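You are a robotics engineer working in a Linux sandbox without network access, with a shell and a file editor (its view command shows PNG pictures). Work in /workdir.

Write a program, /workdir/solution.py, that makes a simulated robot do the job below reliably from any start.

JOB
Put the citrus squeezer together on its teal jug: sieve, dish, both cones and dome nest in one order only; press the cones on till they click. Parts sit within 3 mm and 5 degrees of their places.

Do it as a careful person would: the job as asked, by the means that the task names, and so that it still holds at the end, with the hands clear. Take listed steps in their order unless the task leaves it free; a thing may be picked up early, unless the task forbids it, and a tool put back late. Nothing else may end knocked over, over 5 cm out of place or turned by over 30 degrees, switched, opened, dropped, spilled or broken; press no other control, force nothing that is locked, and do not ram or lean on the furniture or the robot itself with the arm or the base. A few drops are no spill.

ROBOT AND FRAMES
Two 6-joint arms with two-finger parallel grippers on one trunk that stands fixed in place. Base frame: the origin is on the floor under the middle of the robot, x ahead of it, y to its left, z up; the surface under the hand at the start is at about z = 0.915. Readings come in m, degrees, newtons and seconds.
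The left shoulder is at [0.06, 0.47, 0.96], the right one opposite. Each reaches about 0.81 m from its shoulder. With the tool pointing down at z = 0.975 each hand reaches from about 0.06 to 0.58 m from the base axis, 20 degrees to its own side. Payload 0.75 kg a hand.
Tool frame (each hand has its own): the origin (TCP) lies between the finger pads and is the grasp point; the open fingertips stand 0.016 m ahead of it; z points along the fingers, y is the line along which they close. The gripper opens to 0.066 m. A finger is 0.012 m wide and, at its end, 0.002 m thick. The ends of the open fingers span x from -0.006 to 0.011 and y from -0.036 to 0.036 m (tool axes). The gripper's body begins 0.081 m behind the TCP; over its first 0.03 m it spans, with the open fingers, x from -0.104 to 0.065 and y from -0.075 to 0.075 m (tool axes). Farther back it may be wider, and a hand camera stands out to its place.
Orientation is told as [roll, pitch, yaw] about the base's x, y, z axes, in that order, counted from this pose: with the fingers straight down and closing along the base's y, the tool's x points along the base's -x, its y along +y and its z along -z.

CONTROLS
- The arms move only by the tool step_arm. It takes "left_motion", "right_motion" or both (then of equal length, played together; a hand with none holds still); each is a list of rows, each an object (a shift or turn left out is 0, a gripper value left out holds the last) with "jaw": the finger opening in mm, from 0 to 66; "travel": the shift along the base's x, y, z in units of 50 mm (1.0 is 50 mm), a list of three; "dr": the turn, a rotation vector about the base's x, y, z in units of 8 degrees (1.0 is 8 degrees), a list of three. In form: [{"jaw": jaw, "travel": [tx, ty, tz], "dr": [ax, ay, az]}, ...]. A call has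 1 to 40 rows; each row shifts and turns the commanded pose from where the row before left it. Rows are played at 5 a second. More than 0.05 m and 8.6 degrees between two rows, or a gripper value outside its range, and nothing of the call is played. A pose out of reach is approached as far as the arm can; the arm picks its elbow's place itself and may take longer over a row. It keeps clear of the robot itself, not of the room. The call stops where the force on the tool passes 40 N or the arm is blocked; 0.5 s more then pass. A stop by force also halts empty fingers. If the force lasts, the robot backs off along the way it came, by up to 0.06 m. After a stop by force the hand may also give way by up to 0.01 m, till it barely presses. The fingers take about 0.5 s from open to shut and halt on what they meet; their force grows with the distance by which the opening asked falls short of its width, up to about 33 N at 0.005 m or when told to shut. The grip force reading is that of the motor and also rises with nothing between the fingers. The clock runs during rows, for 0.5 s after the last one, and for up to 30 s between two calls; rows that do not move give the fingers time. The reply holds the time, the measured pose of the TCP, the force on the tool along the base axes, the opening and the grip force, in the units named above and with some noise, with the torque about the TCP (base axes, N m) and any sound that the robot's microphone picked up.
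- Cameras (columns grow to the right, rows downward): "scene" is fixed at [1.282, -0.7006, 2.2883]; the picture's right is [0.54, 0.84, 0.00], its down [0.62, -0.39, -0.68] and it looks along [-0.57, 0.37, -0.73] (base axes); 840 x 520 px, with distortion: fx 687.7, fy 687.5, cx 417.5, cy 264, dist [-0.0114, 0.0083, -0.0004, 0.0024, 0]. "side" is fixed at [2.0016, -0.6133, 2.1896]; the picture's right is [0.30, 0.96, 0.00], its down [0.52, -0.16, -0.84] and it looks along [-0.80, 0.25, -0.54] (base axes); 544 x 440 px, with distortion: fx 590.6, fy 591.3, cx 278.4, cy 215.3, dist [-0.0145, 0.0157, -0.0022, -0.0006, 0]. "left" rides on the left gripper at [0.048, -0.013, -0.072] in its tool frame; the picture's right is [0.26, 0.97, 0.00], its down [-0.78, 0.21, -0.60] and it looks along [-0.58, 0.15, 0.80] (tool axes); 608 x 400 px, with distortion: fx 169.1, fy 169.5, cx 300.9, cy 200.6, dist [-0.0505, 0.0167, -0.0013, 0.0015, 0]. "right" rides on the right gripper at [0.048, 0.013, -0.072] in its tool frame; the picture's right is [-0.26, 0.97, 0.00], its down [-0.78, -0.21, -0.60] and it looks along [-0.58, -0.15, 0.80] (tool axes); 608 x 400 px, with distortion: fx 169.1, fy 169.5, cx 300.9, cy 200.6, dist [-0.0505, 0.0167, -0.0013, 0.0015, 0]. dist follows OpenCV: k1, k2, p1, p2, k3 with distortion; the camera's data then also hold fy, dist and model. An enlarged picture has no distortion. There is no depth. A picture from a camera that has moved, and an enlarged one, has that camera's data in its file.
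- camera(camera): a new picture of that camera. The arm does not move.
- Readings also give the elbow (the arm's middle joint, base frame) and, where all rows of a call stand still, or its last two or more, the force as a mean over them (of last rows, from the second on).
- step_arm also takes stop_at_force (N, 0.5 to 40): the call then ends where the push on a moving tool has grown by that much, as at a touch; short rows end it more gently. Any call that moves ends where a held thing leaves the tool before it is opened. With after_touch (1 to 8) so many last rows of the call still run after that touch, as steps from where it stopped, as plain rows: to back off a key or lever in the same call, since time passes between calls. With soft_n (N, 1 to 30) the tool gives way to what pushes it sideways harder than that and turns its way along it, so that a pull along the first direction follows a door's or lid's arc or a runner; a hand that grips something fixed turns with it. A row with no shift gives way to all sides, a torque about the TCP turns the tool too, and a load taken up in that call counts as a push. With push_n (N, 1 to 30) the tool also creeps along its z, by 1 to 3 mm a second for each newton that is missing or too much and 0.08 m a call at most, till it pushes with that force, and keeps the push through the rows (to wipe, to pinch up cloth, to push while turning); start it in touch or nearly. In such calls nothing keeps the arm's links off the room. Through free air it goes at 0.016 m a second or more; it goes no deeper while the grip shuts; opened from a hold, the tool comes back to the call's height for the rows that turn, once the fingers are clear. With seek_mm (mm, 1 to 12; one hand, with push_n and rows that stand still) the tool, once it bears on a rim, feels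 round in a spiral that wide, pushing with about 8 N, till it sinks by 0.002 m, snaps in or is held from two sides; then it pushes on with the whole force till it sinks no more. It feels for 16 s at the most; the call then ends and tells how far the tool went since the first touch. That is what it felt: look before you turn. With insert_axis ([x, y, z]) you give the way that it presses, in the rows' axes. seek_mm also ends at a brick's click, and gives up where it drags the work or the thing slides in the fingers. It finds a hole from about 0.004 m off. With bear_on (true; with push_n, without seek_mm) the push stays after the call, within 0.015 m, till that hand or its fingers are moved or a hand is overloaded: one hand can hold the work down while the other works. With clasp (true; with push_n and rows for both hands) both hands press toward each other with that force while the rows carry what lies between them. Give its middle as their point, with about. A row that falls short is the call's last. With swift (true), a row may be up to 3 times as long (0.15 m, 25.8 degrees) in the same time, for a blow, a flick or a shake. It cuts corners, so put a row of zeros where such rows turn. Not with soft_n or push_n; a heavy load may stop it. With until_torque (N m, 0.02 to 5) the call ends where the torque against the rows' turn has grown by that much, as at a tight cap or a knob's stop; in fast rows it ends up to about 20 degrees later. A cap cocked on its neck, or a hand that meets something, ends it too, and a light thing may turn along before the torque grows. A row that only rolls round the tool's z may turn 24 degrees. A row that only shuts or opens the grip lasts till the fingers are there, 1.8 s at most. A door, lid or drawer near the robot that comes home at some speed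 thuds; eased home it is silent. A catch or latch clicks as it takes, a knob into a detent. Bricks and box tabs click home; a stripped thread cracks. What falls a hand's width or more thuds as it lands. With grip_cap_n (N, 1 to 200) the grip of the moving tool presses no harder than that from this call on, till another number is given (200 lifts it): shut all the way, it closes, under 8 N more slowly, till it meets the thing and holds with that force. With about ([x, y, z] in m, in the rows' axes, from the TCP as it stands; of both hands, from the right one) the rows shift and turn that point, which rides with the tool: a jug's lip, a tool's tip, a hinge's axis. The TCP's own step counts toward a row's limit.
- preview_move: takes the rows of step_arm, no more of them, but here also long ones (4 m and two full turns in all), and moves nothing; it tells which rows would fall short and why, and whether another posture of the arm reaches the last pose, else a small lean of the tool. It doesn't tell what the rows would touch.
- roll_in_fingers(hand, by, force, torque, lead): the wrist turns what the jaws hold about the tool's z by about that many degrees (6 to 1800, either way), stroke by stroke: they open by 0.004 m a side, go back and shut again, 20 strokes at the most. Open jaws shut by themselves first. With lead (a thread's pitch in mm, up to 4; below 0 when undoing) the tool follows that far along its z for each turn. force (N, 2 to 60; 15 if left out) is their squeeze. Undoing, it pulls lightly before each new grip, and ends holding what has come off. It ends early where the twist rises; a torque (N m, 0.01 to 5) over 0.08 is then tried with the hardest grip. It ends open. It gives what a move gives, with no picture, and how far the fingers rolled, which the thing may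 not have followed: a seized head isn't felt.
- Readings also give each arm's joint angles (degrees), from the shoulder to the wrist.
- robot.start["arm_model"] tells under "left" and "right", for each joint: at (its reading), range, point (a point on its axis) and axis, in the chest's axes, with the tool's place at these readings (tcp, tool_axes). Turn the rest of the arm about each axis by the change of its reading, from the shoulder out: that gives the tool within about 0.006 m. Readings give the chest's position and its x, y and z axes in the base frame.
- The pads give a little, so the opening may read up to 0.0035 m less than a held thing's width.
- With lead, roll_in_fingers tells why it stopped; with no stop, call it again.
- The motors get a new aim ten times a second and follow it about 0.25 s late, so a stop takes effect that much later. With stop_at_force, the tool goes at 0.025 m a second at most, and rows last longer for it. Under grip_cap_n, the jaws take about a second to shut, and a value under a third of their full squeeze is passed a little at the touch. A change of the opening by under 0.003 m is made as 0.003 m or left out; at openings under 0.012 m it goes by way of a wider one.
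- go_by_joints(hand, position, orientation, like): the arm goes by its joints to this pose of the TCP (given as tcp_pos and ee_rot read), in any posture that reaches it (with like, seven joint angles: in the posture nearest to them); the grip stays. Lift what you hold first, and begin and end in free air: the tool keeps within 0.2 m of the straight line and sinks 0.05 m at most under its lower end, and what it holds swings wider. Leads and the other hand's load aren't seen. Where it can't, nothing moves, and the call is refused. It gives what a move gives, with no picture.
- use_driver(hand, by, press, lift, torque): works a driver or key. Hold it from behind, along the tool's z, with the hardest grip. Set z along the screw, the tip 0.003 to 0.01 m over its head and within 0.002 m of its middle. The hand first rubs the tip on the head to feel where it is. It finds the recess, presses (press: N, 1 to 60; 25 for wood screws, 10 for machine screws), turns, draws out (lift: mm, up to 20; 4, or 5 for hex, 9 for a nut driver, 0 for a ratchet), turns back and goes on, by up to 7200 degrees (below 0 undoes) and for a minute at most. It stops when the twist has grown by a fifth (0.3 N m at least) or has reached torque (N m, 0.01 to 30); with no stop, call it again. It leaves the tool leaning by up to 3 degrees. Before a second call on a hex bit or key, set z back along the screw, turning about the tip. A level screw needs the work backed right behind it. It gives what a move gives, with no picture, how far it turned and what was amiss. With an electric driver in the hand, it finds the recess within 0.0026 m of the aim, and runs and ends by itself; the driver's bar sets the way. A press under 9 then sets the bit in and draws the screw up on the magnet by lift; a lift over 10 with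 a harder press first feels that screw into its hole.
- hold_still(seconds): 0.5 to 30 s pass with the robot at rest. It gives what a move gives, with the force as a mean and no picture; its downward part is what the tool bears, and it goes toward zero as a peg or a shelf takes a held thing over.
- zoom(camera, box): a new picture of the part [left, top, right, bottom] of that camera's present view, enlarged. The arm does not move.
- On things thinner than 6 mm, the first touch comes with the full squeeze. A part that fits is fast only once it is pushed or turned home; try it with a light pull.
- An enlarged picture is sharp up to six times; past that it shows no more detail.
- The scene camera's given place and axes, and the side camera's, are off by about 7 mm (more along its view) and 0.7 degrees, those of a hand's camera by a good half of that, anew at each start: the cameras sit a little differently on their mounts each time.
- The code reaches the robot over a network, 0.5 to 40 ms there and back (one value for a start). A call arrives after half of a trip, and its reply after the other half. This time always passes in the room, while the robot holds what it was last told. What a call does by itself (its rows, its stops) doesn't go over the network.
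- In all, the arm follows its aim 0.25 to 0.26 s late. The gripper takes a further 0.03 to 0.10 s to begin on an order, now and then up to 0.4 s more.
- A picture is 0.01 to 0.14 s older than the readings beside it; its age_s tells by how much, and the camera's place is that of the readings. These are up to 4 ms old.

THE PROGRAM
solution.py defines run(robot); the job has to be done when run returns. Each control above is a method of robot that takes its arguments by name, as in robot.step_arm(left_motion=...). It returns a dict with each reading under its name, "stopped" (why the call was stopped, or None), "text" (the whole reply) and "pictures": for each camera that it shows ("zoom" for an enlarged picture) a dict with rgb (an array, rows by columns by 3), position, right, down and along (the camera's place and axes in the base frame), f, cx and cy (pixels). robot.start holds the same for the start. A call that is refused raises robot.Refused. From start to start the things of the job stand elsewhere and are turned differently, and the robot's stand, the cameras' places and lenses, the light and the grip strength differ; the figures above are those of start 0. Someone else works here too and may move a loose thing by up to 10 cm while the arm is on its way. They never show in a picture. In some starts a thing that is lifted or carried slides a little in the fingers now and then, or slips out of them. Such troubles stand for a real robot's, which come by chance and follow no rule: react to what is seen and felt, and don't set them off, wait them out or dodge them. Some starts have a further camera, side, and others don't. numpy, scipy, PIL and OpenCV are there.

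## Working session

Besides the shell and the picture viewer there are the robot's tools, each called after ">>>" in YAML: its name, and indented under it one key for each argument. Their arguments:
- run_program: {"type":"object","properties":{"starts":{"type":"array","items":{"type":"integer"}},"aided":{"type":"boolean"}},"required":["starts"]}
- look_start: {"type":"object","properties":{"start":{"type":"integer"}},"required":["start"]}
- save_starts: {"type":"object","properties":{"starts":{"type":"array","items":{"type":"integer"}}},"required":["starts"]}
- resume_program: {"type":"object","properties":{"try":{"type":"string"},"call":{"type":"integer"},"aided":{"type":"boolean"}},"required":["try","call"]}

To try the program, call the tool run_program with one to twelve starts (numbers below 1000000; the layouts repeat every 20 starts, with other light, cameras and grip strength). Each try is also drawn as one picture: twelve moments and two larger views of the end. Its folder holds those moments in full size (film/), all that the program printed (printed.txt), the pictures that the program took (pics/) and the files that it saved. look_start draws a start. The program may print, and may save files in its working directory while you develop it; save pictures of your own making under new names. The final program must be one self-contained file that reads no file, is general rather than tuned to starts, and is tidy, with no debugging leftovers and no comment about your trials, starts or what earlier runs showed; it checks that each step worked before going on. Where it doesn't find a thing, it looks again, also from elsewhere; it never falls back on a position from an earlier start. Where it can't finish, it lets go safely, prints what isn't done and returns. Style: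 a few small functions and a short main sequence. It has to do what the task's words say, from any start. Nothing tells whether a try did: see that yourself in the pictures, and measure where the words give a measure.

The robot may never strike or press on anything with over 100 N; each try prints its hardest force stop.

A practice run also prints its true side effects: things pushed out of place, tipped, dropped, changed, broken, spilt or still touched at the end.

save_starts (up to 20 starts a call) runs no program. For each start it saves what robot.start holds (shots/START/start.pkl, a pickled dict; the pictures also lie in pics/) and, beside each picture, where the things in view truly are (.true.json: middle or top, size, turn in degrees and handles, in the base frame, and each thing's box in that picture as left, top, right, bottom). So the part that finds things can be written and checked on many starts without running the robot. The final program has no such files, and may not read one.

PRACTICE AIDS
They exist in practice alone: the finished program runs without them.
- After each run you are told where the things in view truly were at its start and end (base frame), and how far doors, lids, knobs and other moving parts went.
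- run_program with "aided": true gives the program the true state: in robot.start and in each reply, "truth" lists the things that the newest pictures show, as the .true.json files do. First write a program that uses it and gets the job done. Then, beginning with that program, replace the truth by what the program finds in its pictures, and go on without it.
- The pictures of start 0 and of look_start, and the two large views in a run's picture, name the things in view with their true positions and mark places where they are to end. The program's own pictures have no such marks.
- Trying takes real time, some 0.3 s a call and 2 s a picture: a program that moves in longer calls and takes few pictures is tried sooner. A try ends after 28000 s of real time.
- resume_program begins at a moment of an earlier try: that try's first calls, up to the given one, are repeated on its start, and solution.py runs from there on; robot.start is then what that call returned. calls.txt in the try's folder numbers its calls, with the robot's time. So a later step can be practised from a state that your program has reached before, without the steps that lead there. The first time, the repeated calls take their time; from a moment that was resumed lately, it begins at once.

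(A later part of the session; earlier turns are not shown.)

View /workdir/dev/m1.png

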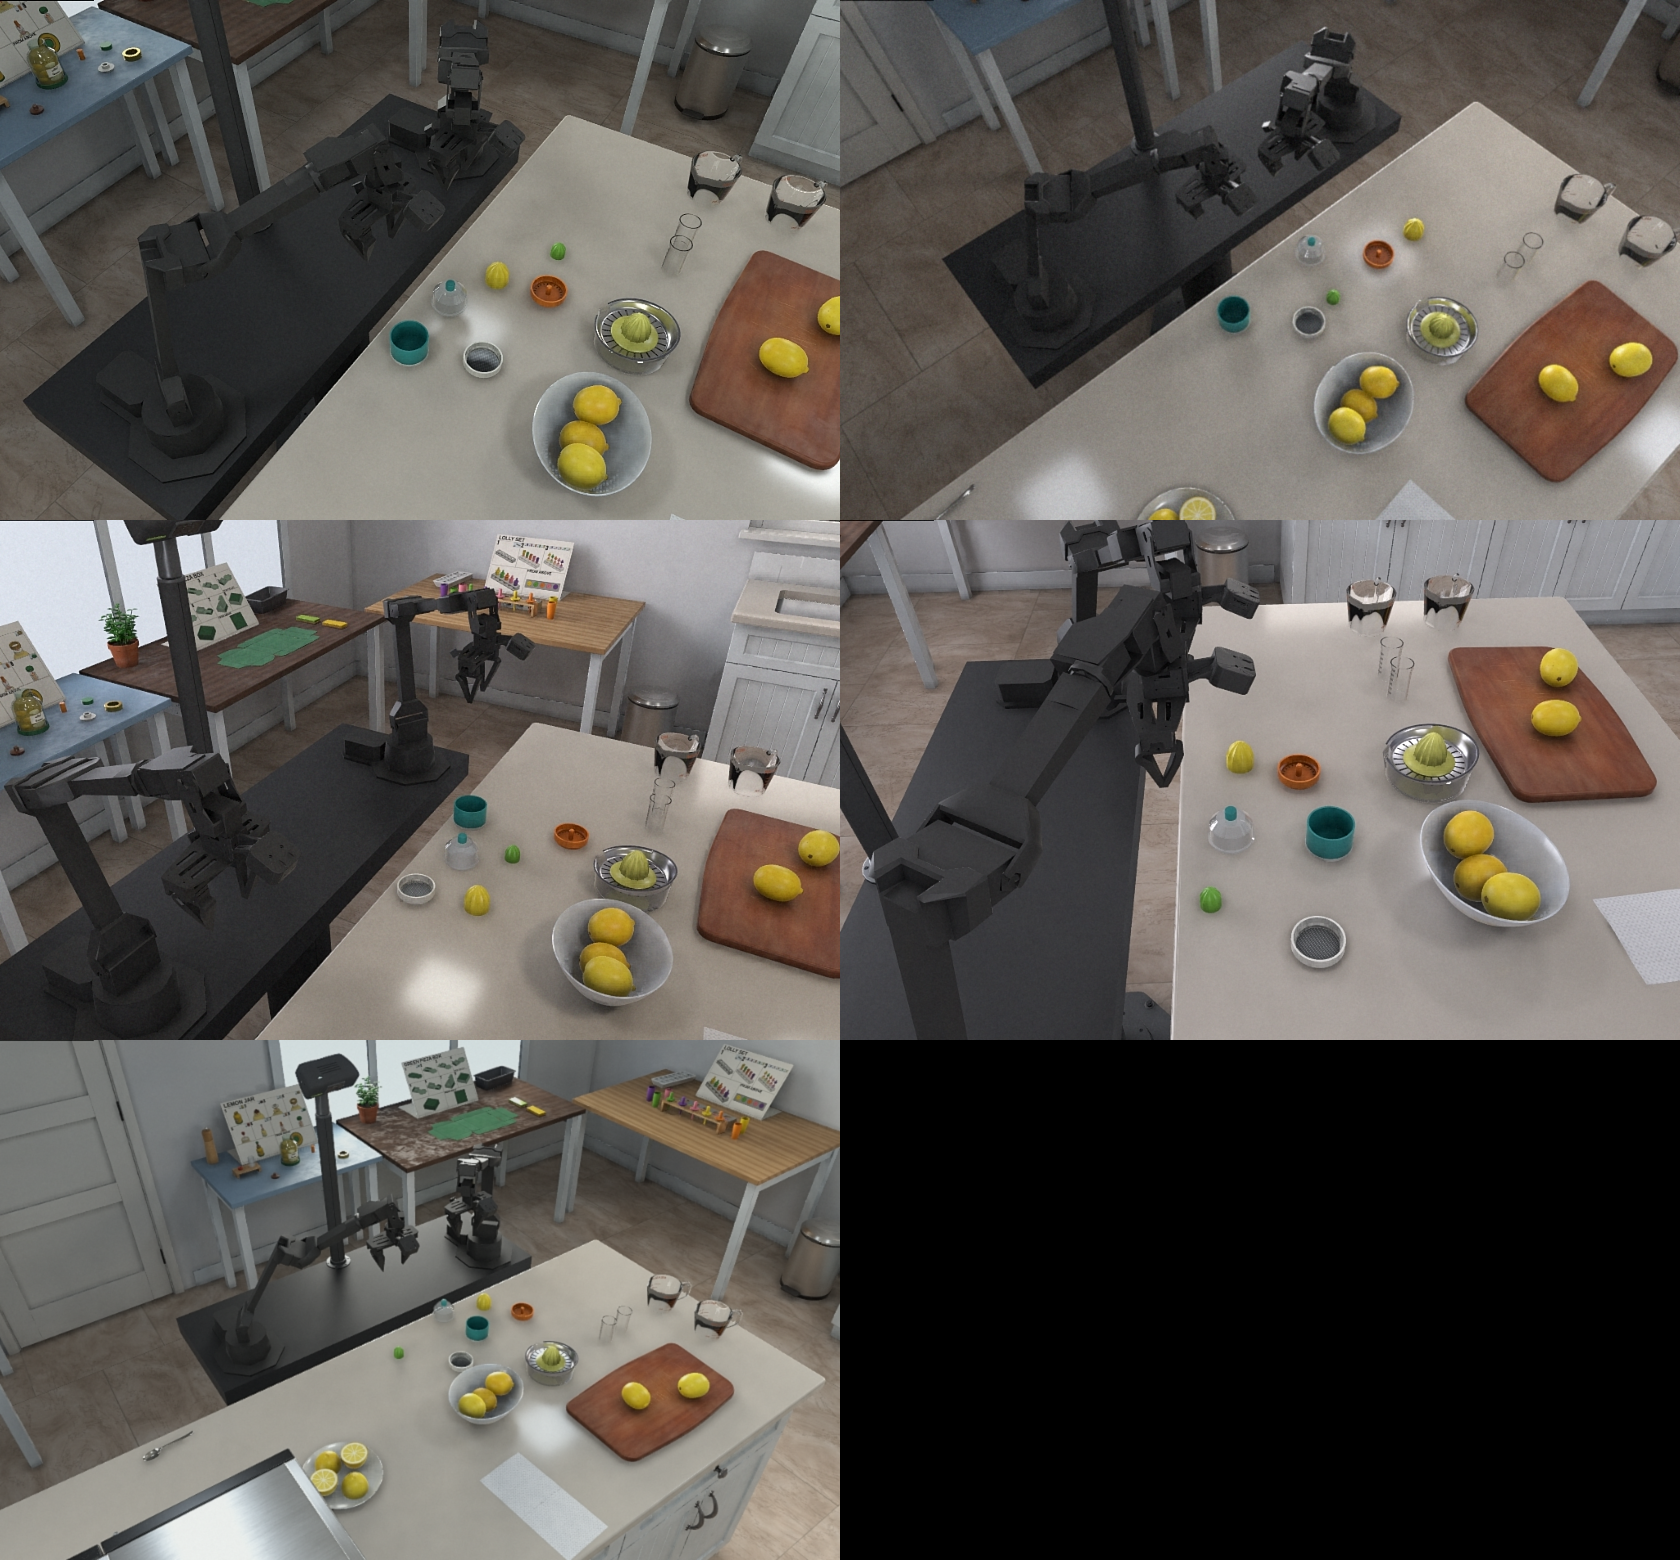

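View /workdir/dev/m2.png

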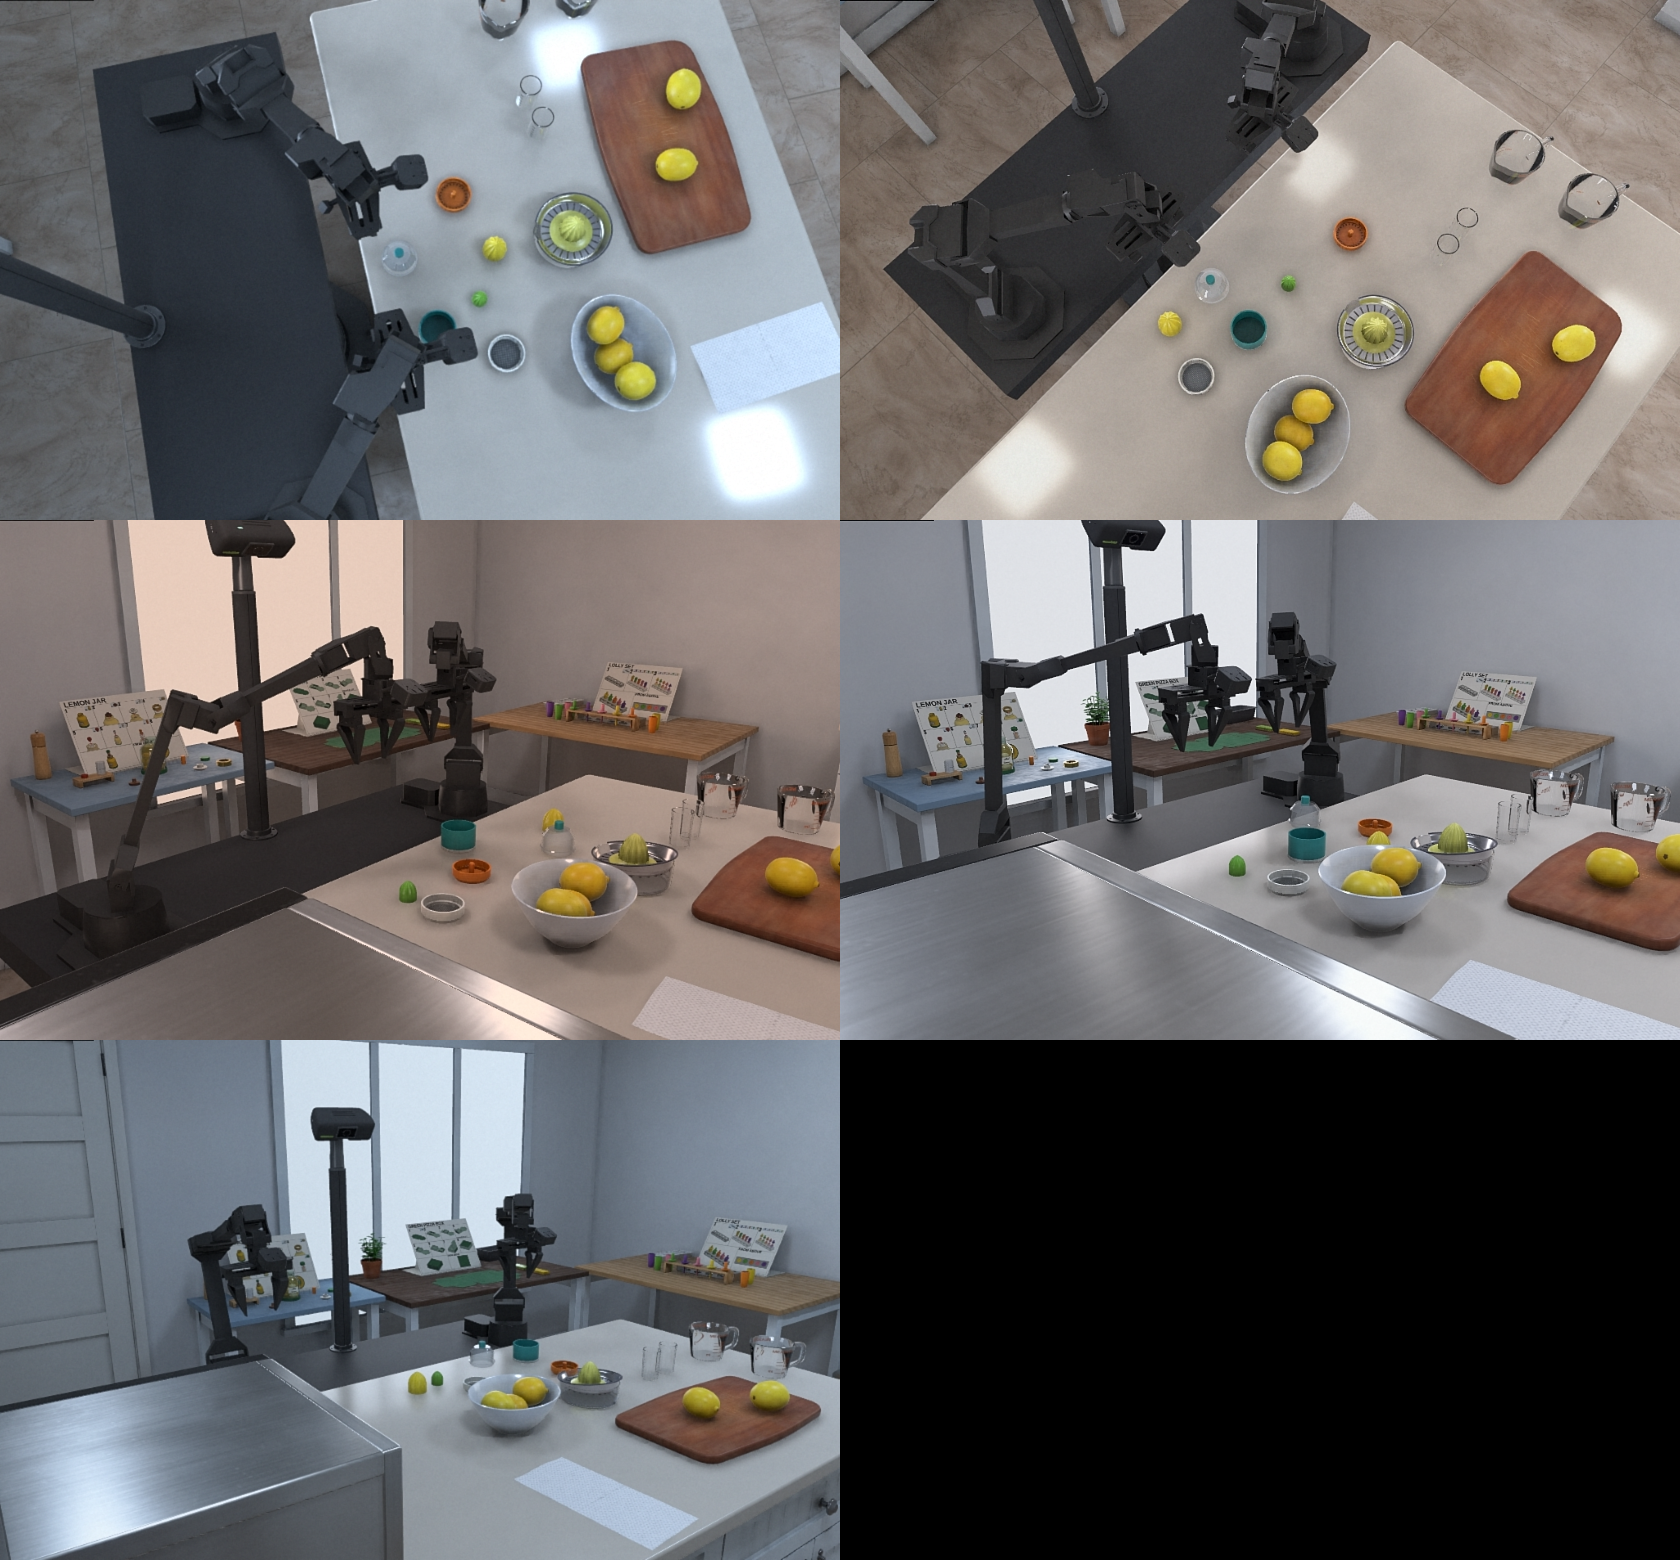

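```bash
cd /workdir; cat > solution.py <<'E'
import numpy as np, cv2, pickle
def run(robot):
    s=robot.start
    for t in s['truth'] if isinstance(s['truth'],list) else [s['truth']]:
        print(t)
    import json
    tr=s['truth']
    things=tr['things'] if isinstance(tr,dict) else tr
    p=s['pictures']['scene']
    for t in things:
        if t['name'].split()[-1] in ('jug','sieve','dish','dome','cone'):
            d=np.array(t['centre'])-p['position']
            z=d@p['along']; u=p['cx']+p['f']*(d@p['right'])/z; v=p['cy']+p['f']*(d@p['down'])/z
            r=robot.zoom(camera='scene',box=[int(u-50),int(v-40),int(u+50),int(v+40)])
            print(r['text'], {k:(v if k!='rgb' else v.shape) for k,v in r['pictures']['zoom'].items()})
E
```

```text
(no output)
```

>>> run_program:
  starts: [8,12]
  aided: true

```text
start 8: the program ran to its end; ended at 0 s after 6 calls; force stops 0; side effects: none; picture: runs/002_start8/film.png
truly, at the start (base frame, m): teal squeezer jug middle [0.486, -0.069, 0.938], turned 107.0 degrees; white pulp sieve middle [0.448, -0.249, 0.925], turned -74.0 degrees; orange pip dish middle [0.456, 0.083, 0.929], turned -43.0 degrees; clear dome middle [0.342, -0.051, 0.946], turned -140.0 degrees; green lime cone middle [0.31, -0.171, 0.932], turned -72.0 degrees; yellow lemon cone middle [0.361, 0.12, 0.94], turned 115.0 degrees; juicer reamer middle [0.667, 0.073, 0.978], turned -100.0 degrees; lemon middle [0.671, -0.12, 0.98], turned -48.0 degrees; juicer bowl middle [0.666, 0.073, 0.938], turned -100.0 degrees
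truly, at the end (base frame, m): teal squeezer jug middle [0.486, -0.069, 0.938], turned 107.0 degrees; white pulp sieve middle [0.448, -0.249, 0.925], turned -74.0 degrees; orange pip dish middle [0.456, 0.083, 0.929], turned -43.0 degrees; clear dome middle [0.342, -0.051, 0.946], turned -140.0 degrees; green lime cone middle [0.31, -0.171, 0.932], turned -72.0 degrees; yellow lemon cone middle [0.361, 0.12, 0.94], turned 115.0 degrees; juicer reamer middle [0.667, 0.073, 0.978], turned -100.0 degrees; lemon middle [0.671, -0.12, 0.98], turned -48.0 degrees; juicer bowl middle [0.666, 0.073, 0.938], turned -100.0 degrees
'yaw': -72.0, 'tilt': 0, 'foot_top_z': [0.915, 0.949]}
{'name': 'yellow lemon cone', 'centre': [0.361, 0.12, 0.94], 'size': [0.046, 0.046, 0.05], 'yaw': 115.0, 'tilt': 0, 'foot_top_z': [0.915, 0.965]}
{'name': 'juicer reamer', 'centre': [0.667, 0.073, 0.978], 'size': [0.146, 0.144, 0.058], 'yaw': -100.0, 'tilt': 0, 'foot_top_z': [0.949, 1.007], 'handles': [[0.666, 0.073, 0.979]]}
{'name': 'lemon', 'centre': [0.671, -0.12, 0.98], 'size': [0.059, 0.077, 0.057], 'yaw': -48.0, 'tilt': 12, 'foot_top_z': [0.942, 1.018]}
{'name': 'juicer bowl', 'centre': [0.666, 0.073, 0.938], 'size': [0.139, 0.139, 0.046], 'yaw': -100.0, 'tilt': 0, 'foot_top_z': [0.915, 0.961]}
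6.49 times; it has an f, cx and cy of its own {'position': array([ 0.338 , -0.7556,  1.6683]), 'right': array([ 0.9986, -0.0524,  0.    ]), 'down': array([-0.0352, -0.6697, -0.7418]), 'along': array([ 0.0389,  0.7407, -0.6707]), 'f': 4464.5, 'cx': -76.1, 'cy': -78.2, 'age_s': 0.076, 'rgb': (519, 840, 3)}
6.47 times; it has an f, cx and cy of its own {'position': array([ 0.338 , -0.7556,  1.6683]), 'right': array([ 0.9986, -0.0524,  0.    ]), 'down': array([-0.0352, -0.6697, -0.7418]), 'along': array([ 0.0389,  0.7407, -0.6707]), 'f': 4450.8, 'cx': 3.3, 'cy': -796.7, 'age_s': 0.069, 'rgb': (519, 840, 3)}
6.49 times; it has an f, cx and cy of its own {'position': array([ 0.338 , -0.7556,  1.6683]), 'right': array([ 0.9986, -0.0524,  0.    ]), 'down': array([-0.0352, -0.6697, -0.7418]), 'along': array([ 0.0389,  0.7407, -0.6707]), 'f': 4464.5, 'cx': 131.3, 'cy': 331.1, 'age_s': 0.053, 'rgb': (519, 840, 3)}
6.49 times; it has an f, cx and cy of its own {'position': array([ 0.338 , -0.7556,  1.6683]), 'right': array([ 0.9986, -0.0524,  0.    ]), 'down': array([-0.0352, -0.6697, -0.7418]), 'along': array([ 0.0389,  0.7407, -0.6707]), 'f': 4459.9, 'cx': 566.2, 'cy': -19.7, 'age_s': 0.046, 'rgb': (519, 840, 3)}
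6.47 times; it has an f, cx and cy of its own {'position': array([ 0.338 , -0.7556,  1.6683]), 'right': array([ 0.9986, -0.0524,  0.    ]), 'down': array([-0.0352, -0.6697, -0.7418]), 'along': array([ 0.0389,  0.7407, -0.6707]), 'f': 4446.3, 'cx': 708.5, 'cy': -485.1, 'age_s': 0.096, 'rgb': (519, 840, 3)}
6.49 times; it has an f, cx and cy of its own {'position': array([ 0.338 , -0.7556,  1.6683]), 'right': array([ 0.9986, -0.0524,  0.    ]), 'down': array([-0.0352, -0.6697, -0.7418]), 'along': array([ 0.0389,  0.7407, -0.6707]), 'f': 4464.5, 'cx': 514.2, 'cy': 448.0, 'age_s': 0.099, 'rgb': (519, 840, 3)}

start 12: the program ran to its end; ended at 0 s after 6 calls; force stops 0; side effects: none; picture: runs/002_start12/film.png
truly, at the start (base frame, m): teal squeezer jug middle [0.332, 0.098, 0.938], turned 108.0 degrees; white pulp sieve middle [0.495, -0.152, 0.925], turned 83.0 degrees; orange pip dish middle [0.441, -0.003, 0.929], turned 52.0 degrees; clear dome middle [0.494, 0.211, 0.946], turned -100.0 degrees; green lime cone middle [0.415, -0.148, 0.932], turned -147.0 degrees; yellow lemon cone middle [0.424, 0.313, 0.94], turned 77.0 degrees; lemon middle [0.671, -0.019, 0.98], turned -48.0 degrees; lemon middle [0.678, -0.077, 0.955], turned -73.0 degrees; lemon bowl middle [0.682, -0.076, 0.957], turned -77.0 degrees; lemon middle [0.695, -0.13, 0.978], turned -80.0 degrees
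truly, at the end (base frame, m): teal squeezer jug middle [0.332, 0.098, 0.938], turned 108.0 degrees; white pulp sieve middle [0.495, -0.152, 0.925], turned 83.0 degrees; orange pip dish middle [0.441, -0.003, 0.929], turned 52.0 degrees; clear dome middle [0.494, 0.211, 0.946], turned -100.0 degrees; green lime cone middle [0.415, -0.148, 0.932], turned -147.0 degrees; yellow lemon cone middle [0.424, 0.313, 0.94], turned 77.0 degrees; lemon middle [0.671, -0.019, 0.98], turned -48.0 degrees; lemon middle [0.678, -0.077, 0.955], turned -73.0 degrees; lemon bowl middle [0.682, -0.076, 0.957], turned -77.0 degrees; lemon middle [0.695, -0.13, 0.978], turned -80.0 degrees
cone', 'centre': [0.424, 0.313, 0.94], 'size': [0.046, 0.046, 0.05], 'yaw': 77.0, 'tilt': 0, 'foot_top_z': [0.915, 0.965]}
{'name': 'lemon', 'centre': [0.671, -0.019, 0.98], 'size': [0.059, 0.077, 0.057], 'yaw': -48.0, 'tilt': 12, 'foot_top_z': [0.942, 1.018]}
{'name': 'lemon', 'centre': [0.678, -0.077, 0.955], 'size': [0.059, 0.077, 0.057], 'yaw': -73.0, 'tilt': 3, 'foot_top_z': [0.924, 0.986]}
{'name': 'lemon bowl', 'centre': [0.682, -0.076, 0.957], 'size': [0.216, 0.177, 0.084], 'yaw': -77.0, 'tilt': 0, 'foot_top_z': [0.915, 0.999]}
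{'name': 'lemon', 'centre': [0.695, -0.13, 0.978], 'size': [0.061, 0.077, 0.059], 'yaw': -80.0, 'tilt': 11, 'foot_top_z': [0.942, 1.014]}
6.49 times; it has an f, cx and cy of its own {'position': array([ 1.1149, -0.9307,  1.423 ]), 'right': array([0.754 , 0.6569, 0.    ]), 'down': array([ 0.1901, -0.2182, -0.9572]), 'along': array([-0.6288,  0.7217, -0.2894]), 'f': 4459.9, 'cx': 144.6, 'cy': -32.5, 'age_s': 0.113, 'rgb': (519, 840, 3)}
6.48 times; it has an f, cx and cy of its own {'position': array([ 1.1149, -0.9307,  1.423 ]), 'right': array([0.754 , 0.6569, 0.    ]), 'down': array([ 0.1901, -0.2182, -0.9572]), 'along': array([-0.6288,  0.7217, -0.2894]), 'f': 4455.4, 'cx': 242.2, 'cy': -505.7, 'age_s': 0.107, 'rgb': (519, 840, 3)}
6.49 times; it has an f, cx and cy of its own {'position': array([ 1.1149, -0.9307,  1.423 ]), 'right': array([0.754 , 0.6569, 0.    ]), 'down': array([ 0.1901, -0.2182, -0.9572]), 'along': array([-0.6288,  0.7217, -0.2894]), 'f': 4459.9, 'cx': 60.3, 'cy': -252.9, 'age_s': 0.124, 'rgb': (519, 840, 3)}
6.49 times; it has an f, cx and cy of its own {'position': array([ 1.1149, -0.9307,  1.423 ]), 'right': array([0.754 , 0.6569, 0.    ]), 'down': array([ 0.1901, -0.2182, -0.9572]), 'along': array([-0.6288,  0.7217, -0.2894]), 'f': 4464.5, 'cx': -504.3, 'cy': -32.6, 'age_s': 0.13, 'rgb': (519, 840, 3)}
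6.48 times; it has an f, cx and cy of its own {'position': array([ 1.1149, -0.9307,  1.423 ]), 'right': array([0.754 , 0.6569, 0.    ]), 'down': array([ 0.1901, -0.2182, -0.9572]), 'along': array([-0.6288,  0.7217, -0.2894]), 'f': 4455.4, 'cx': 475.4, 'cy': -382.6, 'age_s': 0.114, 'rgb': (519, 840, 3)}
6.49 times; it has an f, cx and cy of its own {'position': array([ 1.1149, -0.9307,  1.423 ]), 'right': array([0.754 , 0.6569, 0.    ]), 'down': array([ 0.1901, -0.2182, -0.9572]), 'along': array([-0.6288,  0.7217, -0.2894]), 'f': 4464.5, 'cx': -471.9, 'cy': 84.5, 'age_s': 0.131, 'rgb': (519, 840, 3)}
```

```bash
cd /workdir; ls -R runs/002_start8; cat > dev/mont.py <<'E'
import sys, cv2, numpy as np
# usage: mont.py out cols width files...
out=sys.argv[1]; cols=int(sys.argv[2]); w=int(sys.argv[3]); fs=sys.argv[4:]
ims=[]
for f in fs:
    i=cv2.imread(f); h=int(i.shape[0]*w/i.shape[1]); i=cv2.resize(i,(w,h),interpolation=cv2.INTER_AREA if w<i.shape[1] else cv2.INTER_CUBIC)
    cv2.putText(i,'/'.join(f.split('/')[-3:]).replace('/pics',''),(4,14),0,0.45,(255,0,255),1); ims.append(i)
H=max(i.shape[0] for i in ims)
ims=[np.pad(i,((0,H-i.shape[0]),(0,0),(0,0))) for i in ims]
while len(ims)%cols: ims.append(np.zeros_like(ims[0]))
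cv2.imwrite(out,np.vstack([np.hstack(ims[k:k+cols]) for k in range(0,len(ims),cols)]))
E
python3 dev/mont.py dev/a.png 2 840 runs/002_start8/pics/*zoom*.png; python3 dev/mont.py dev/b.png 2 840 runs/002_start12/pics/*zoom*.png
```

```text
runs/002_start8:
calls.txt
film
film.png
pics
printed.txt
solution.py

runs/002_start8/film:
00_0s.png
01_0s.png
02_0s.png
03_0s.png
04_0s.png
05_0s.png
06_0s.png
07_0s.png
08_0s.png
09_0s.png
10_0s.png
11_0s.png

runs/002_start8/pics:
000_left.json
000_left.png
000_right.json
000_right.png
000_scene.json
000_scene.png
000_side.json
000_side.png
001_zoom.json
001_zoom.png
002_zoom.json
002_zoom.png
003_zoom.json
003_zoom.png
004_zoom.json
004_zoom.png
005_zoom.json
005_zoom.png
006_zoom.json
006_zoom.png
```

View /workdir/dev/a.png

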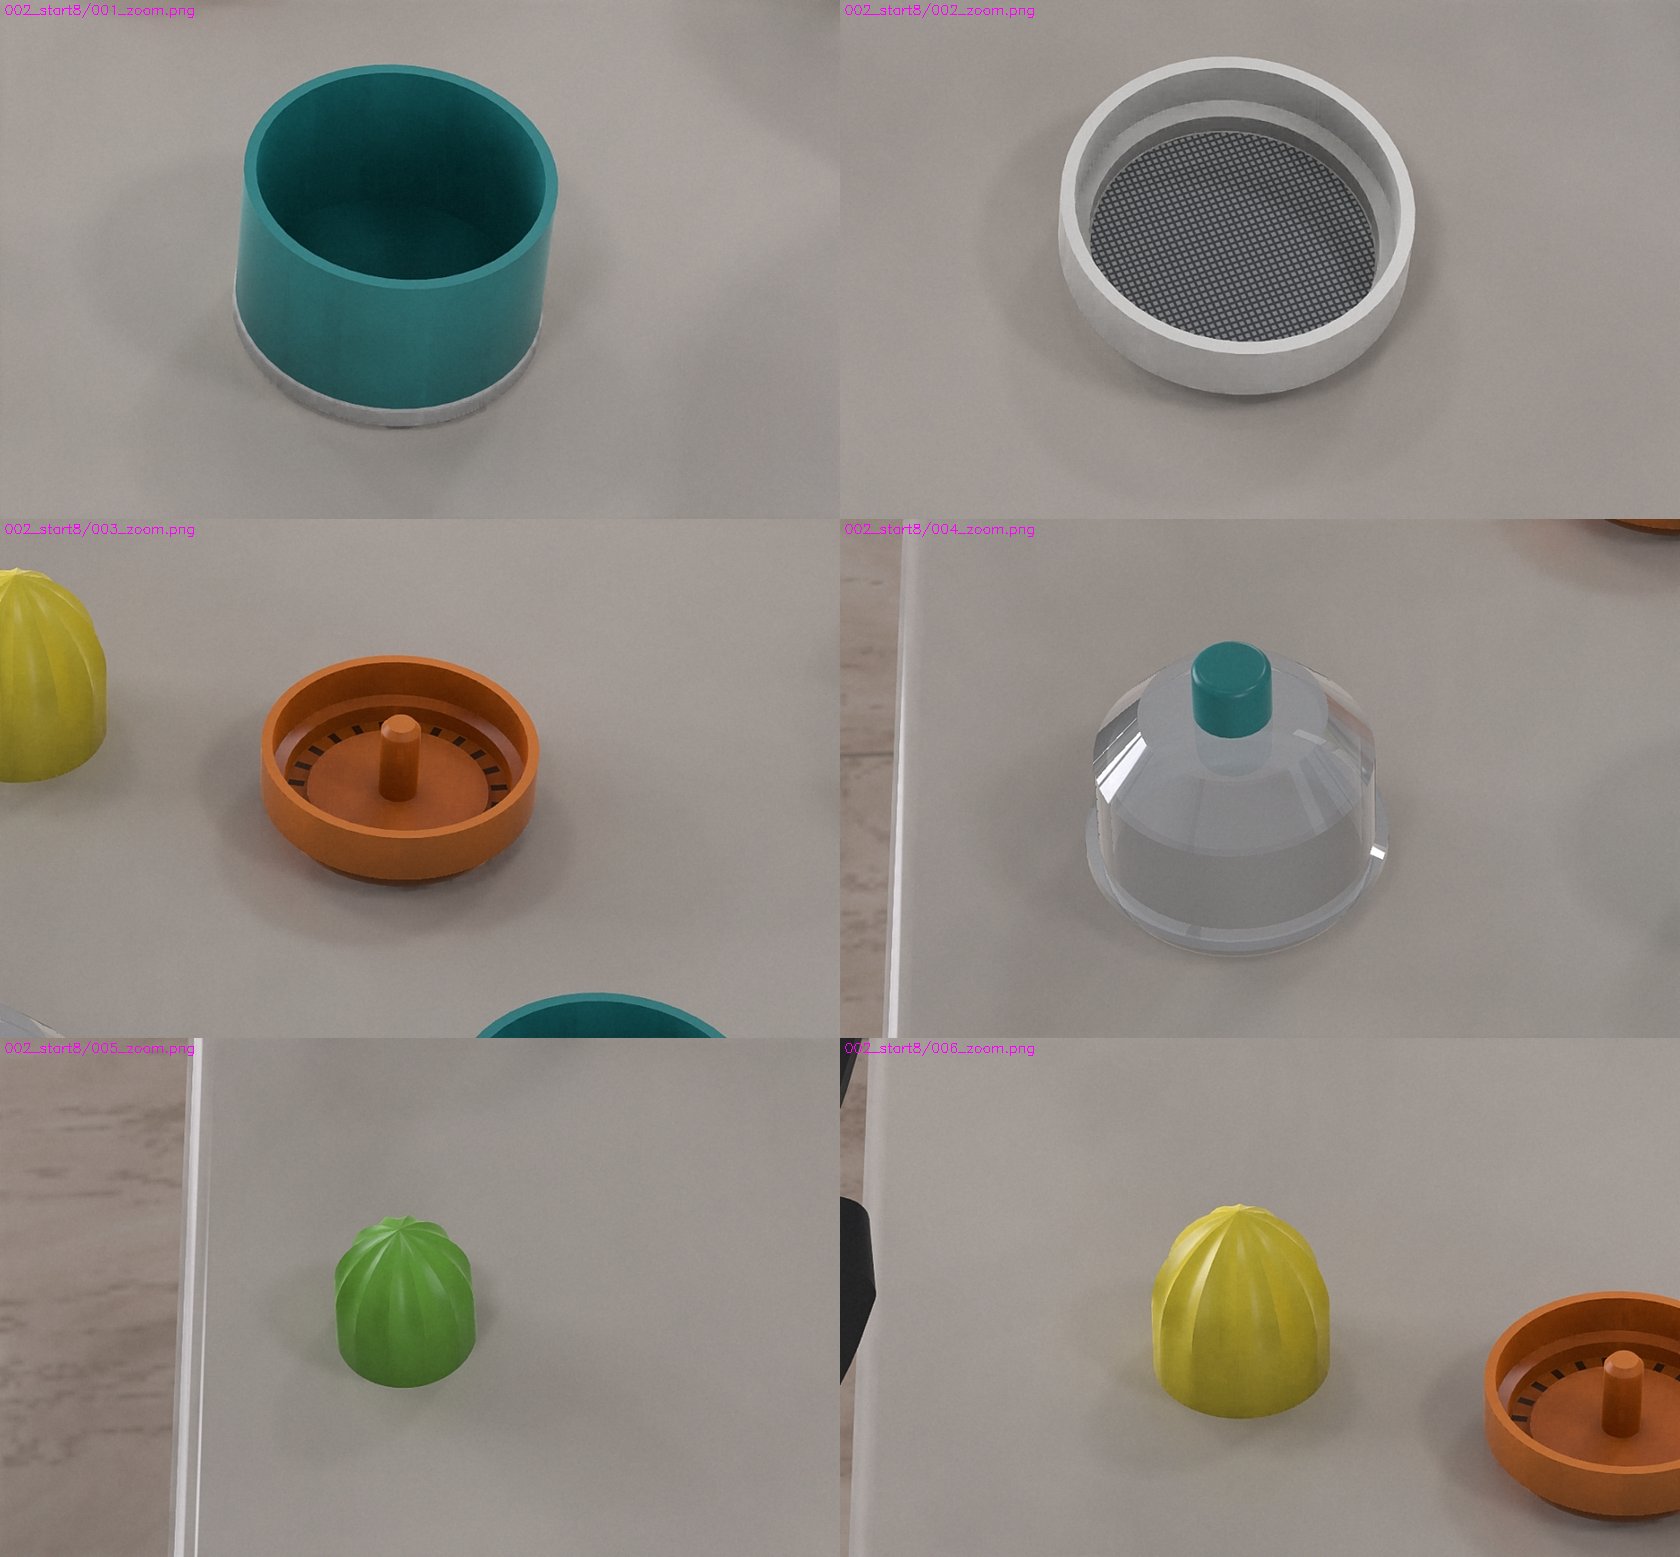

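View /workdir/dev/b.png

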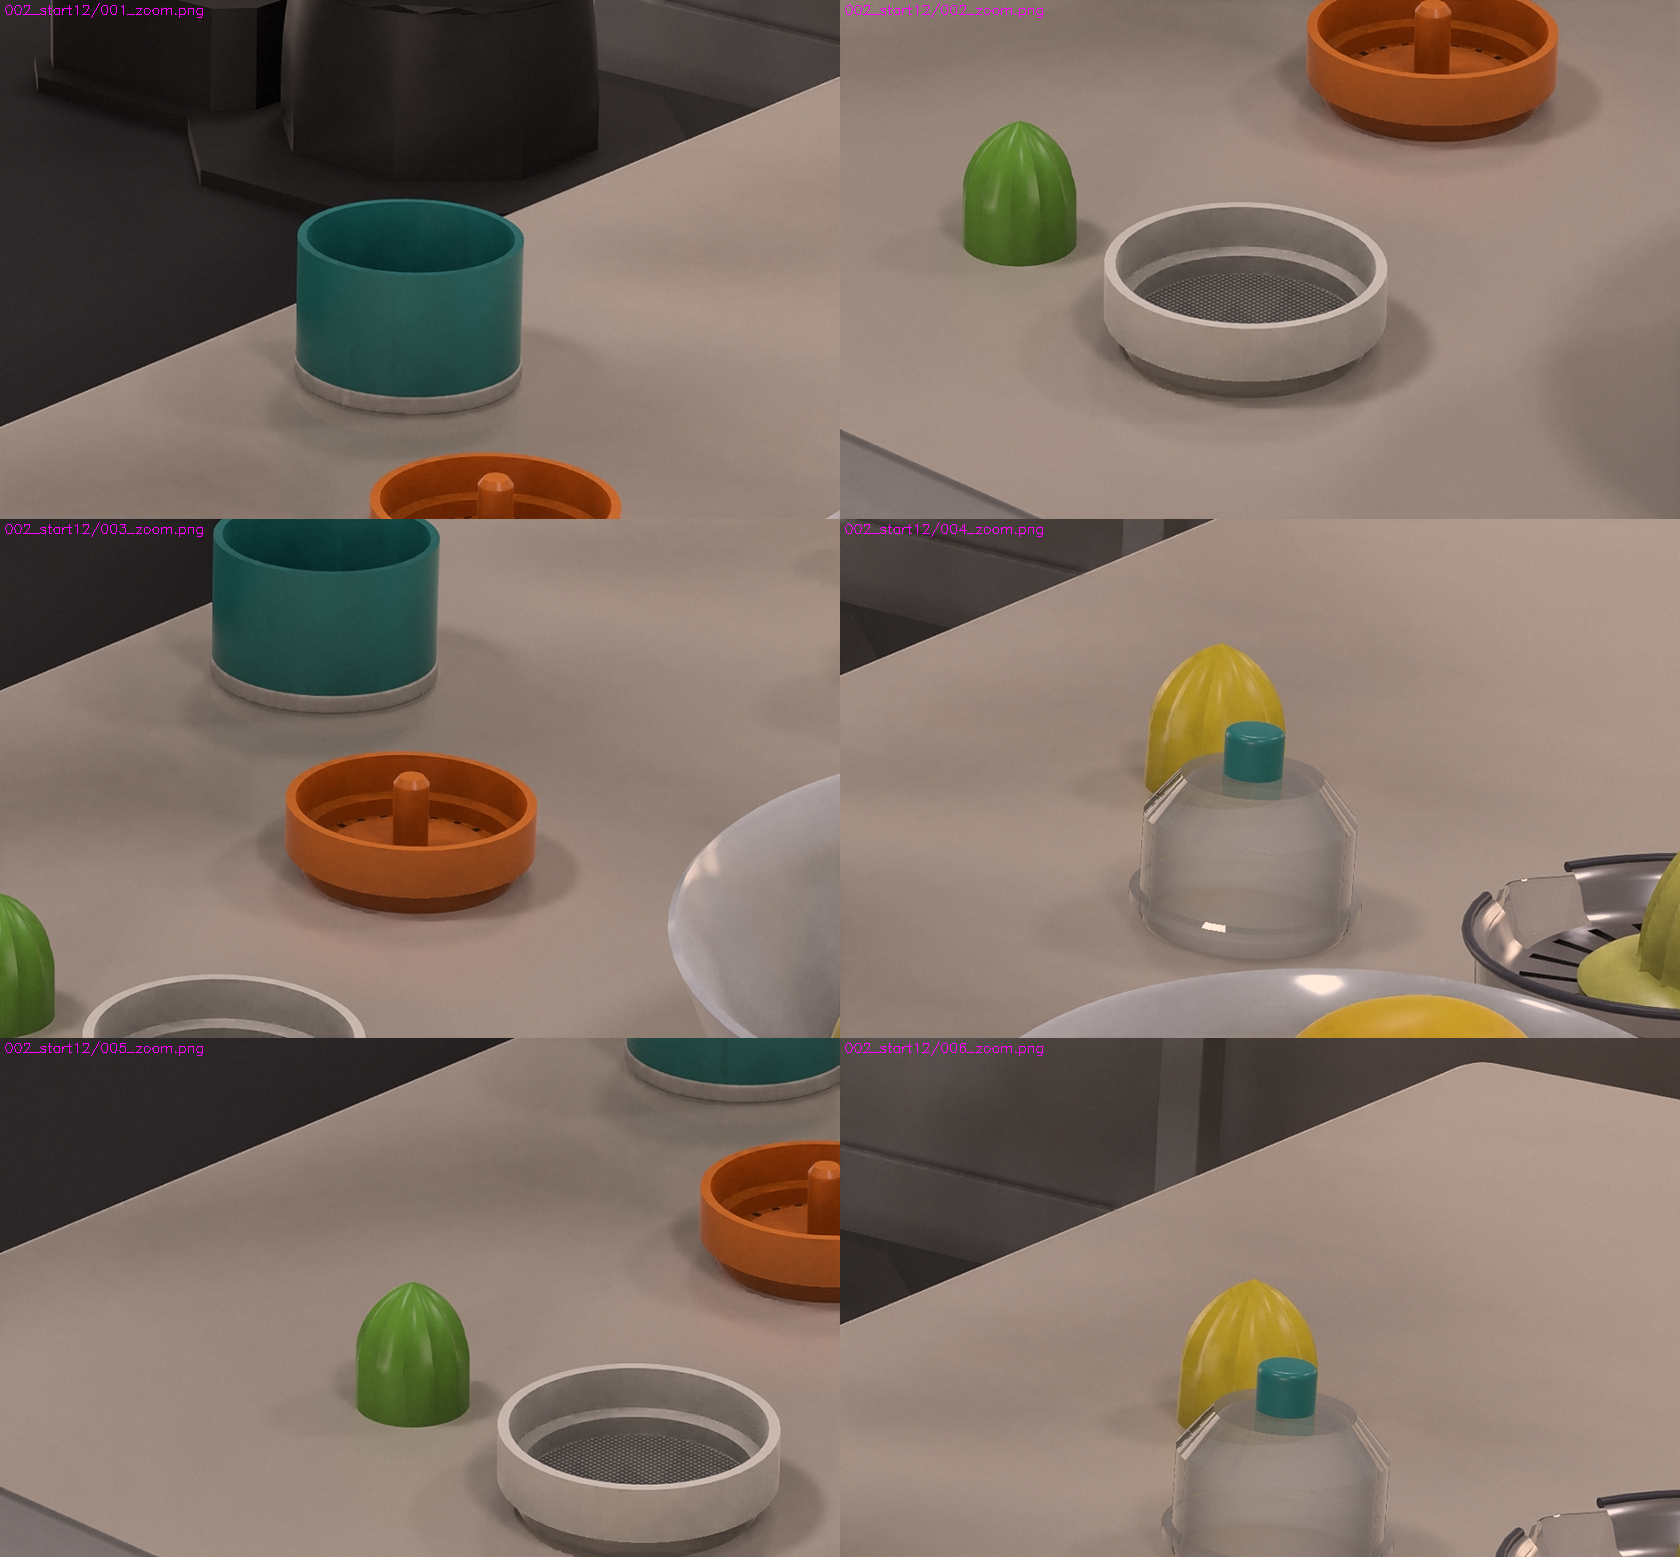

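```bash
cd /workdir; cat > solution.py <<'E'
import numpy as np, cv2, pickle, time
from scipy.spatial.transform import Rotation as Rot
R0=np.diag([-1.,1,-1])
def pose(r,h):
    return np.array(r[h+'_tcp_pos']), Rot.from_euler('xyz',r[h+'_ee_rot'],degrees=True).as_matrix()@R0
def ori(az,t):
    return Rot.from_euler('yz',[-t,az],degrees=True).as_matrix()@R0
def run(robot):
    s=robot.start
    T={t['name'].split()[-2]:np.array(t['centre']) for t in s['truth'] if 'size' in t and len(t['name'].split())>1}
    print(T)
    st={'r':s}
    log=[]
    cmd=list(pose(s,'right'))
    def go(p,R,jaw=None,step=0.03,extra=0):
        dp=np.array(p)-cmd[0]; dr=Rot.from_matrix(R@cmd[1].T).as_rotvec(degrees=True)
        n=int(max(1,np.ceil(np.linalg.norm(dp)/step),np.ceil(np.linalg.norm(dr)/7)))
        rows=[{'travel':list(dp/n/0.05),'dr':list(dr/n/8)} for _ in range(n)]+[{} for _ in range(extra)]
        if jaw is not None: rows[0]['jaw']=jaw
        t=time.time()
        r=robot.step_arm(right_motion=rows)
        cmd[0]=np.array(p,float); cmd[1]=R
        q,Q=pose(r,'right')
        print('cmd',np.round(p,4),'err',np.round((q-p)*1000,1),np.round(Rot.from_matrix(Q@R.T).as_rotvec(degrees=True),1),'F',r['right_contact_force'],r['stopped'],list(r['pictures']),r['clock'],round(time.time()-t,1))
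        st['r']=r
        return r
    p=T['pulp']; az=np.degrees(np.arctan2(p[1]+0.47,p[0]-0.06))
    r=go(p+[0,0,0.12],ori(az,0)); print(r['text']); print(r.keys())
    robot.camera(camera='right')
    for k in range(3): go(cmd[0],cmd[1])
    for k in range(5): go(cmd[0]+[0.001,0,0],cmd[1])
    for k in range(5): go(cmd[0]-[0.001,0,0],cmd[1])
    for k in range(5): go(cmd[0]+[0,0.001,0],cmd[1])
    for k in range(5): go(cmd[0]-[0,0.001,0],cmd[1])
    for k in range(5): go(cmd[0]+[0,0,0.001],cmd[1])
    for k in range(5): go(cmd[0]-[0,0,0.001],cmd[1])
    go(p+[0,0,0.06],ori(az,0))
    robot.camera(camera='right')
    robot.zoom(camera='right',box=[152,100,456,300])
    go(p+[0,0,0.06],ori(az,20),jaw=30)
    robot.camera(camera='right')
    go(p+[0,0,0.06],ori(az,20),jaw=0)
    robot.camera(camera='right')
    robot.zoom(camera='right',box=[152,100,456,300])
    pp=s['pictures']['scene']
    d=cmd[0]+[-0.02,0,0.05]-pp['position']
    z=d@pp['along']; u=pp['cx']+pp['f']*(d@pp['right'])/z; v=pp['cy']+pp['f']*(d@pp['down'])/z
    robot.zoom(camera='scene',box=[int(u-150),int(v-100),int(u+150),int(v+100)])
    robot.zoom(camera='side',box=[150,100,400,300])
    p=T['squeezer']; az=np.degrees(np.arctan2(p[1]+0.47,p[0]-0.06))
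    go(p+[0,0,0.08],ori(az,25))
    robot.camera(camera='right')
    robot.zoom(camera='right',box=[152,50,456,250])
    print(robot.preview_move(right_motion=[{'travel':[3,0,0]}]))
E
```

```text
(no output)
```

>>> run_program:
  starts: [8]
  aided: true

```text
start 8: the program ran to its end; ended at 33 s after 49 calls; force stops 0; side effects: none; picture: runs/003_start8/film.png
truly, at the start (base frame, m): teal squeezer jug middle [0.486, -0.069, 0.938], turned 107.0 degrees; white pulp sieve middle [0.448, -0.249, 0.925], turned -74.0 degrees; orange pip dish middle [0.456, 0.083, 0.929], turned -43.0 degrees; clear dome middle [0.342, -0.051, 0.946], turned -140.0 degrees; green lime cone middle [0.31, -0.171, 0.932], turned -72.0 degrees; yellow lemon cone middle [0.361, 0.12, 0.94], turned 115.0 degrees; juicer reamer middle [0.667, 0.073, 0.978], turned -100.0 degrees; lemon middle [0.671, -0.12, 0.98], turned -48.0 degrees; juicer bowl middle [0.666, 0.073, 0.938], turned -100.0 degrees
truly, at the end (base frame, m): teal squeezer jug middle [0.486, -0.069, 0.938], turned 107.0 degrees; white pulp sieve middle [0.448, -0.249, 0.925], turned -74.0 degrees; orange pip dish middle [0.456, 0.083, 0.929], turned -43.0 degrees; clear dome middle [0.342, -0.051, 0.946], turned -140.0 degrees; green lime cone middle [0.31, -0.171, 0.932], turned -72.0 degrees; yellow lemon cone middle [0.361, 0.12, 0.94], turned 115.0 degrees; lemon middle [0.671, -0.12, 0.98], turned -48.0 degrees; lemon middle [0.678, -0.177, 0.955], turned -73.0 degrees; lemon bowl middle [0.682, -0.176, 0.957], turned -77.0 degrees; juicer reamer middle [0.667, 0.073, 0.978], turned -100.0 degrees; juicer bowl middle [0.666, 0.073, 0.938], turned -100.0 degrees; lemon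 middle [0.695, -0.23, 0.978], turned -80.0 degrees; shot glass middle [0.665, 0.3, 0.953], turned -70.0 degrees
truly, parts that move: lemon flesh slides from 0 (shut) to 20 (open) mm: 0 at the start, 0 to 0 on the way, 0 at the end
[9.6, 7.0, 0.3] None [] 29.3 1.3
cmd [ 0.448 -0.249  0.985] err [-1.7 -1.9 -8.8] [0.1 2.  0.3] F [10.5, 5.6, 0.1] None [] 30.3 1.1
cmd [ 0.486 -0.069  1.018] err [-0.5 -5.3 -2. ] [0.4 0.9 0.1] F [-11.1, -10.7, -5.0] None [] 32.4 1.9
{'stopped': None, 'text': 'right hand would fall short: row 1 (row 1: the arm is stretched; short by 0.074 m and 0.0 degrees; no clear posture reaches the last pose from here)', 'right hand would fall short': 'row 1 (row 1: the arm is stretched; short by 0.074 m and 0.0 degrees; no clear posture reaches the last pose from here)', 'truth': [{'name': 'teal squeezer jug', 'centre': [0.486, -0.069, 0.938], 'size': [0.07, 0.07, 0.046], 'yaw': 107.0, 'tilt': 0, 'foot_top_z': [0.915, 0.961]}, {'name': 'white pulp sieve', 'centre': [0.448, -0.249, 0.925], 'size': [0.07, 0.07, 0.021], 'yaw': -74.0, 'tilt': 0, 'foot_top_z': [0.915, 0.936]}, {'name': 'orange pip dish', 'centre': [0.456, 0.083, 0.929], 'size': [0.07, 0.07, 0.028], 'yaw': -43.0, 'tilt': 0, 'foot_top_z': [0.915, 0.943]}, {'name': 'clear dome', 'centre': [0.342, -0.051, 0.946], 'size': [0.07, 0.07, 0.063], 'yaw': -140.0, 'tilt': 0, 'foot_top_z': [0.915, 0.978]}, {'name': 'green lime cone', 'centre': [0.31, -0.171, 0.932], 'size': [0.03, 0.03, 0.034], 'yaw': -72.0, 'tilt': 0, 'foot_top_z': [0.915, 0.949]}, {'name': 'yellow lemon cone', 'centre': [0.361, 0.12, 0.94], 'size': [0.046, 0.046, 0.05], 'yaw': 115.0, 'tilt': 0, 'foot_top_z': [0.915, 0.965]}, {'name': 'lemon', 'centre': [0.671, -0.12, 0.98], 'size': [0.059, 0.077, 0.057], 'yaw': -48.0, 'tilt': 12, 'foot_top_z':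 [0.942, 1.018]}, {'name': 'lemon', 'centre': [0.678, -0.177, 0.955], 'size': [0.059, 0.077, 0.057], 'yaw': -73.0, 'tilt': 3, 'foot_top_z': [0.924, 0.986]}, {'name': 'lemon bowl', 'centre': [0.682, -0.176, 0.957], 'size': [0.216, 0.177, 0.084], 'yaw': -77.0, 'tilt': 0, 'foot_top_z': [0.915, 0.999]}, {'name': 'juicer reamer', 'centre': [0.667, 0.073, 0.978], 'size': [0.146, 0.144, 0.058], 'yaw': -100.0, 'tilt': 0, 'foot_top_z': [0.949, 1.007], 'handles': [[0.666, 0.073, 0.979]]}, {'name': 'juicer bowl', 'centre': [0.666, 0.073, 0.938], 'size': [0.139, 0.139, 0.046], 'yaw': -100.0, 'tilt': 0, 'foot_top_z': [0.915, 0.961]}, {'name': 'lemon', 'centre': [0.695, -0.23, 0.978], 'size': [0.061, 0.077, 0.059], 'yaw': -80.0, 'tilt': 11, 'foot_top_z': [0.942, 1.014]}, {'name': 'shot glass', 'centre': [0.665, 0.3, 0.953], 'size': [0.044, 0.044, 0.076], 'yaw': -70.0, 'tilt': 0, 'foot_top_z': [0.915, 0.991]}], 'pictures': {}}
```

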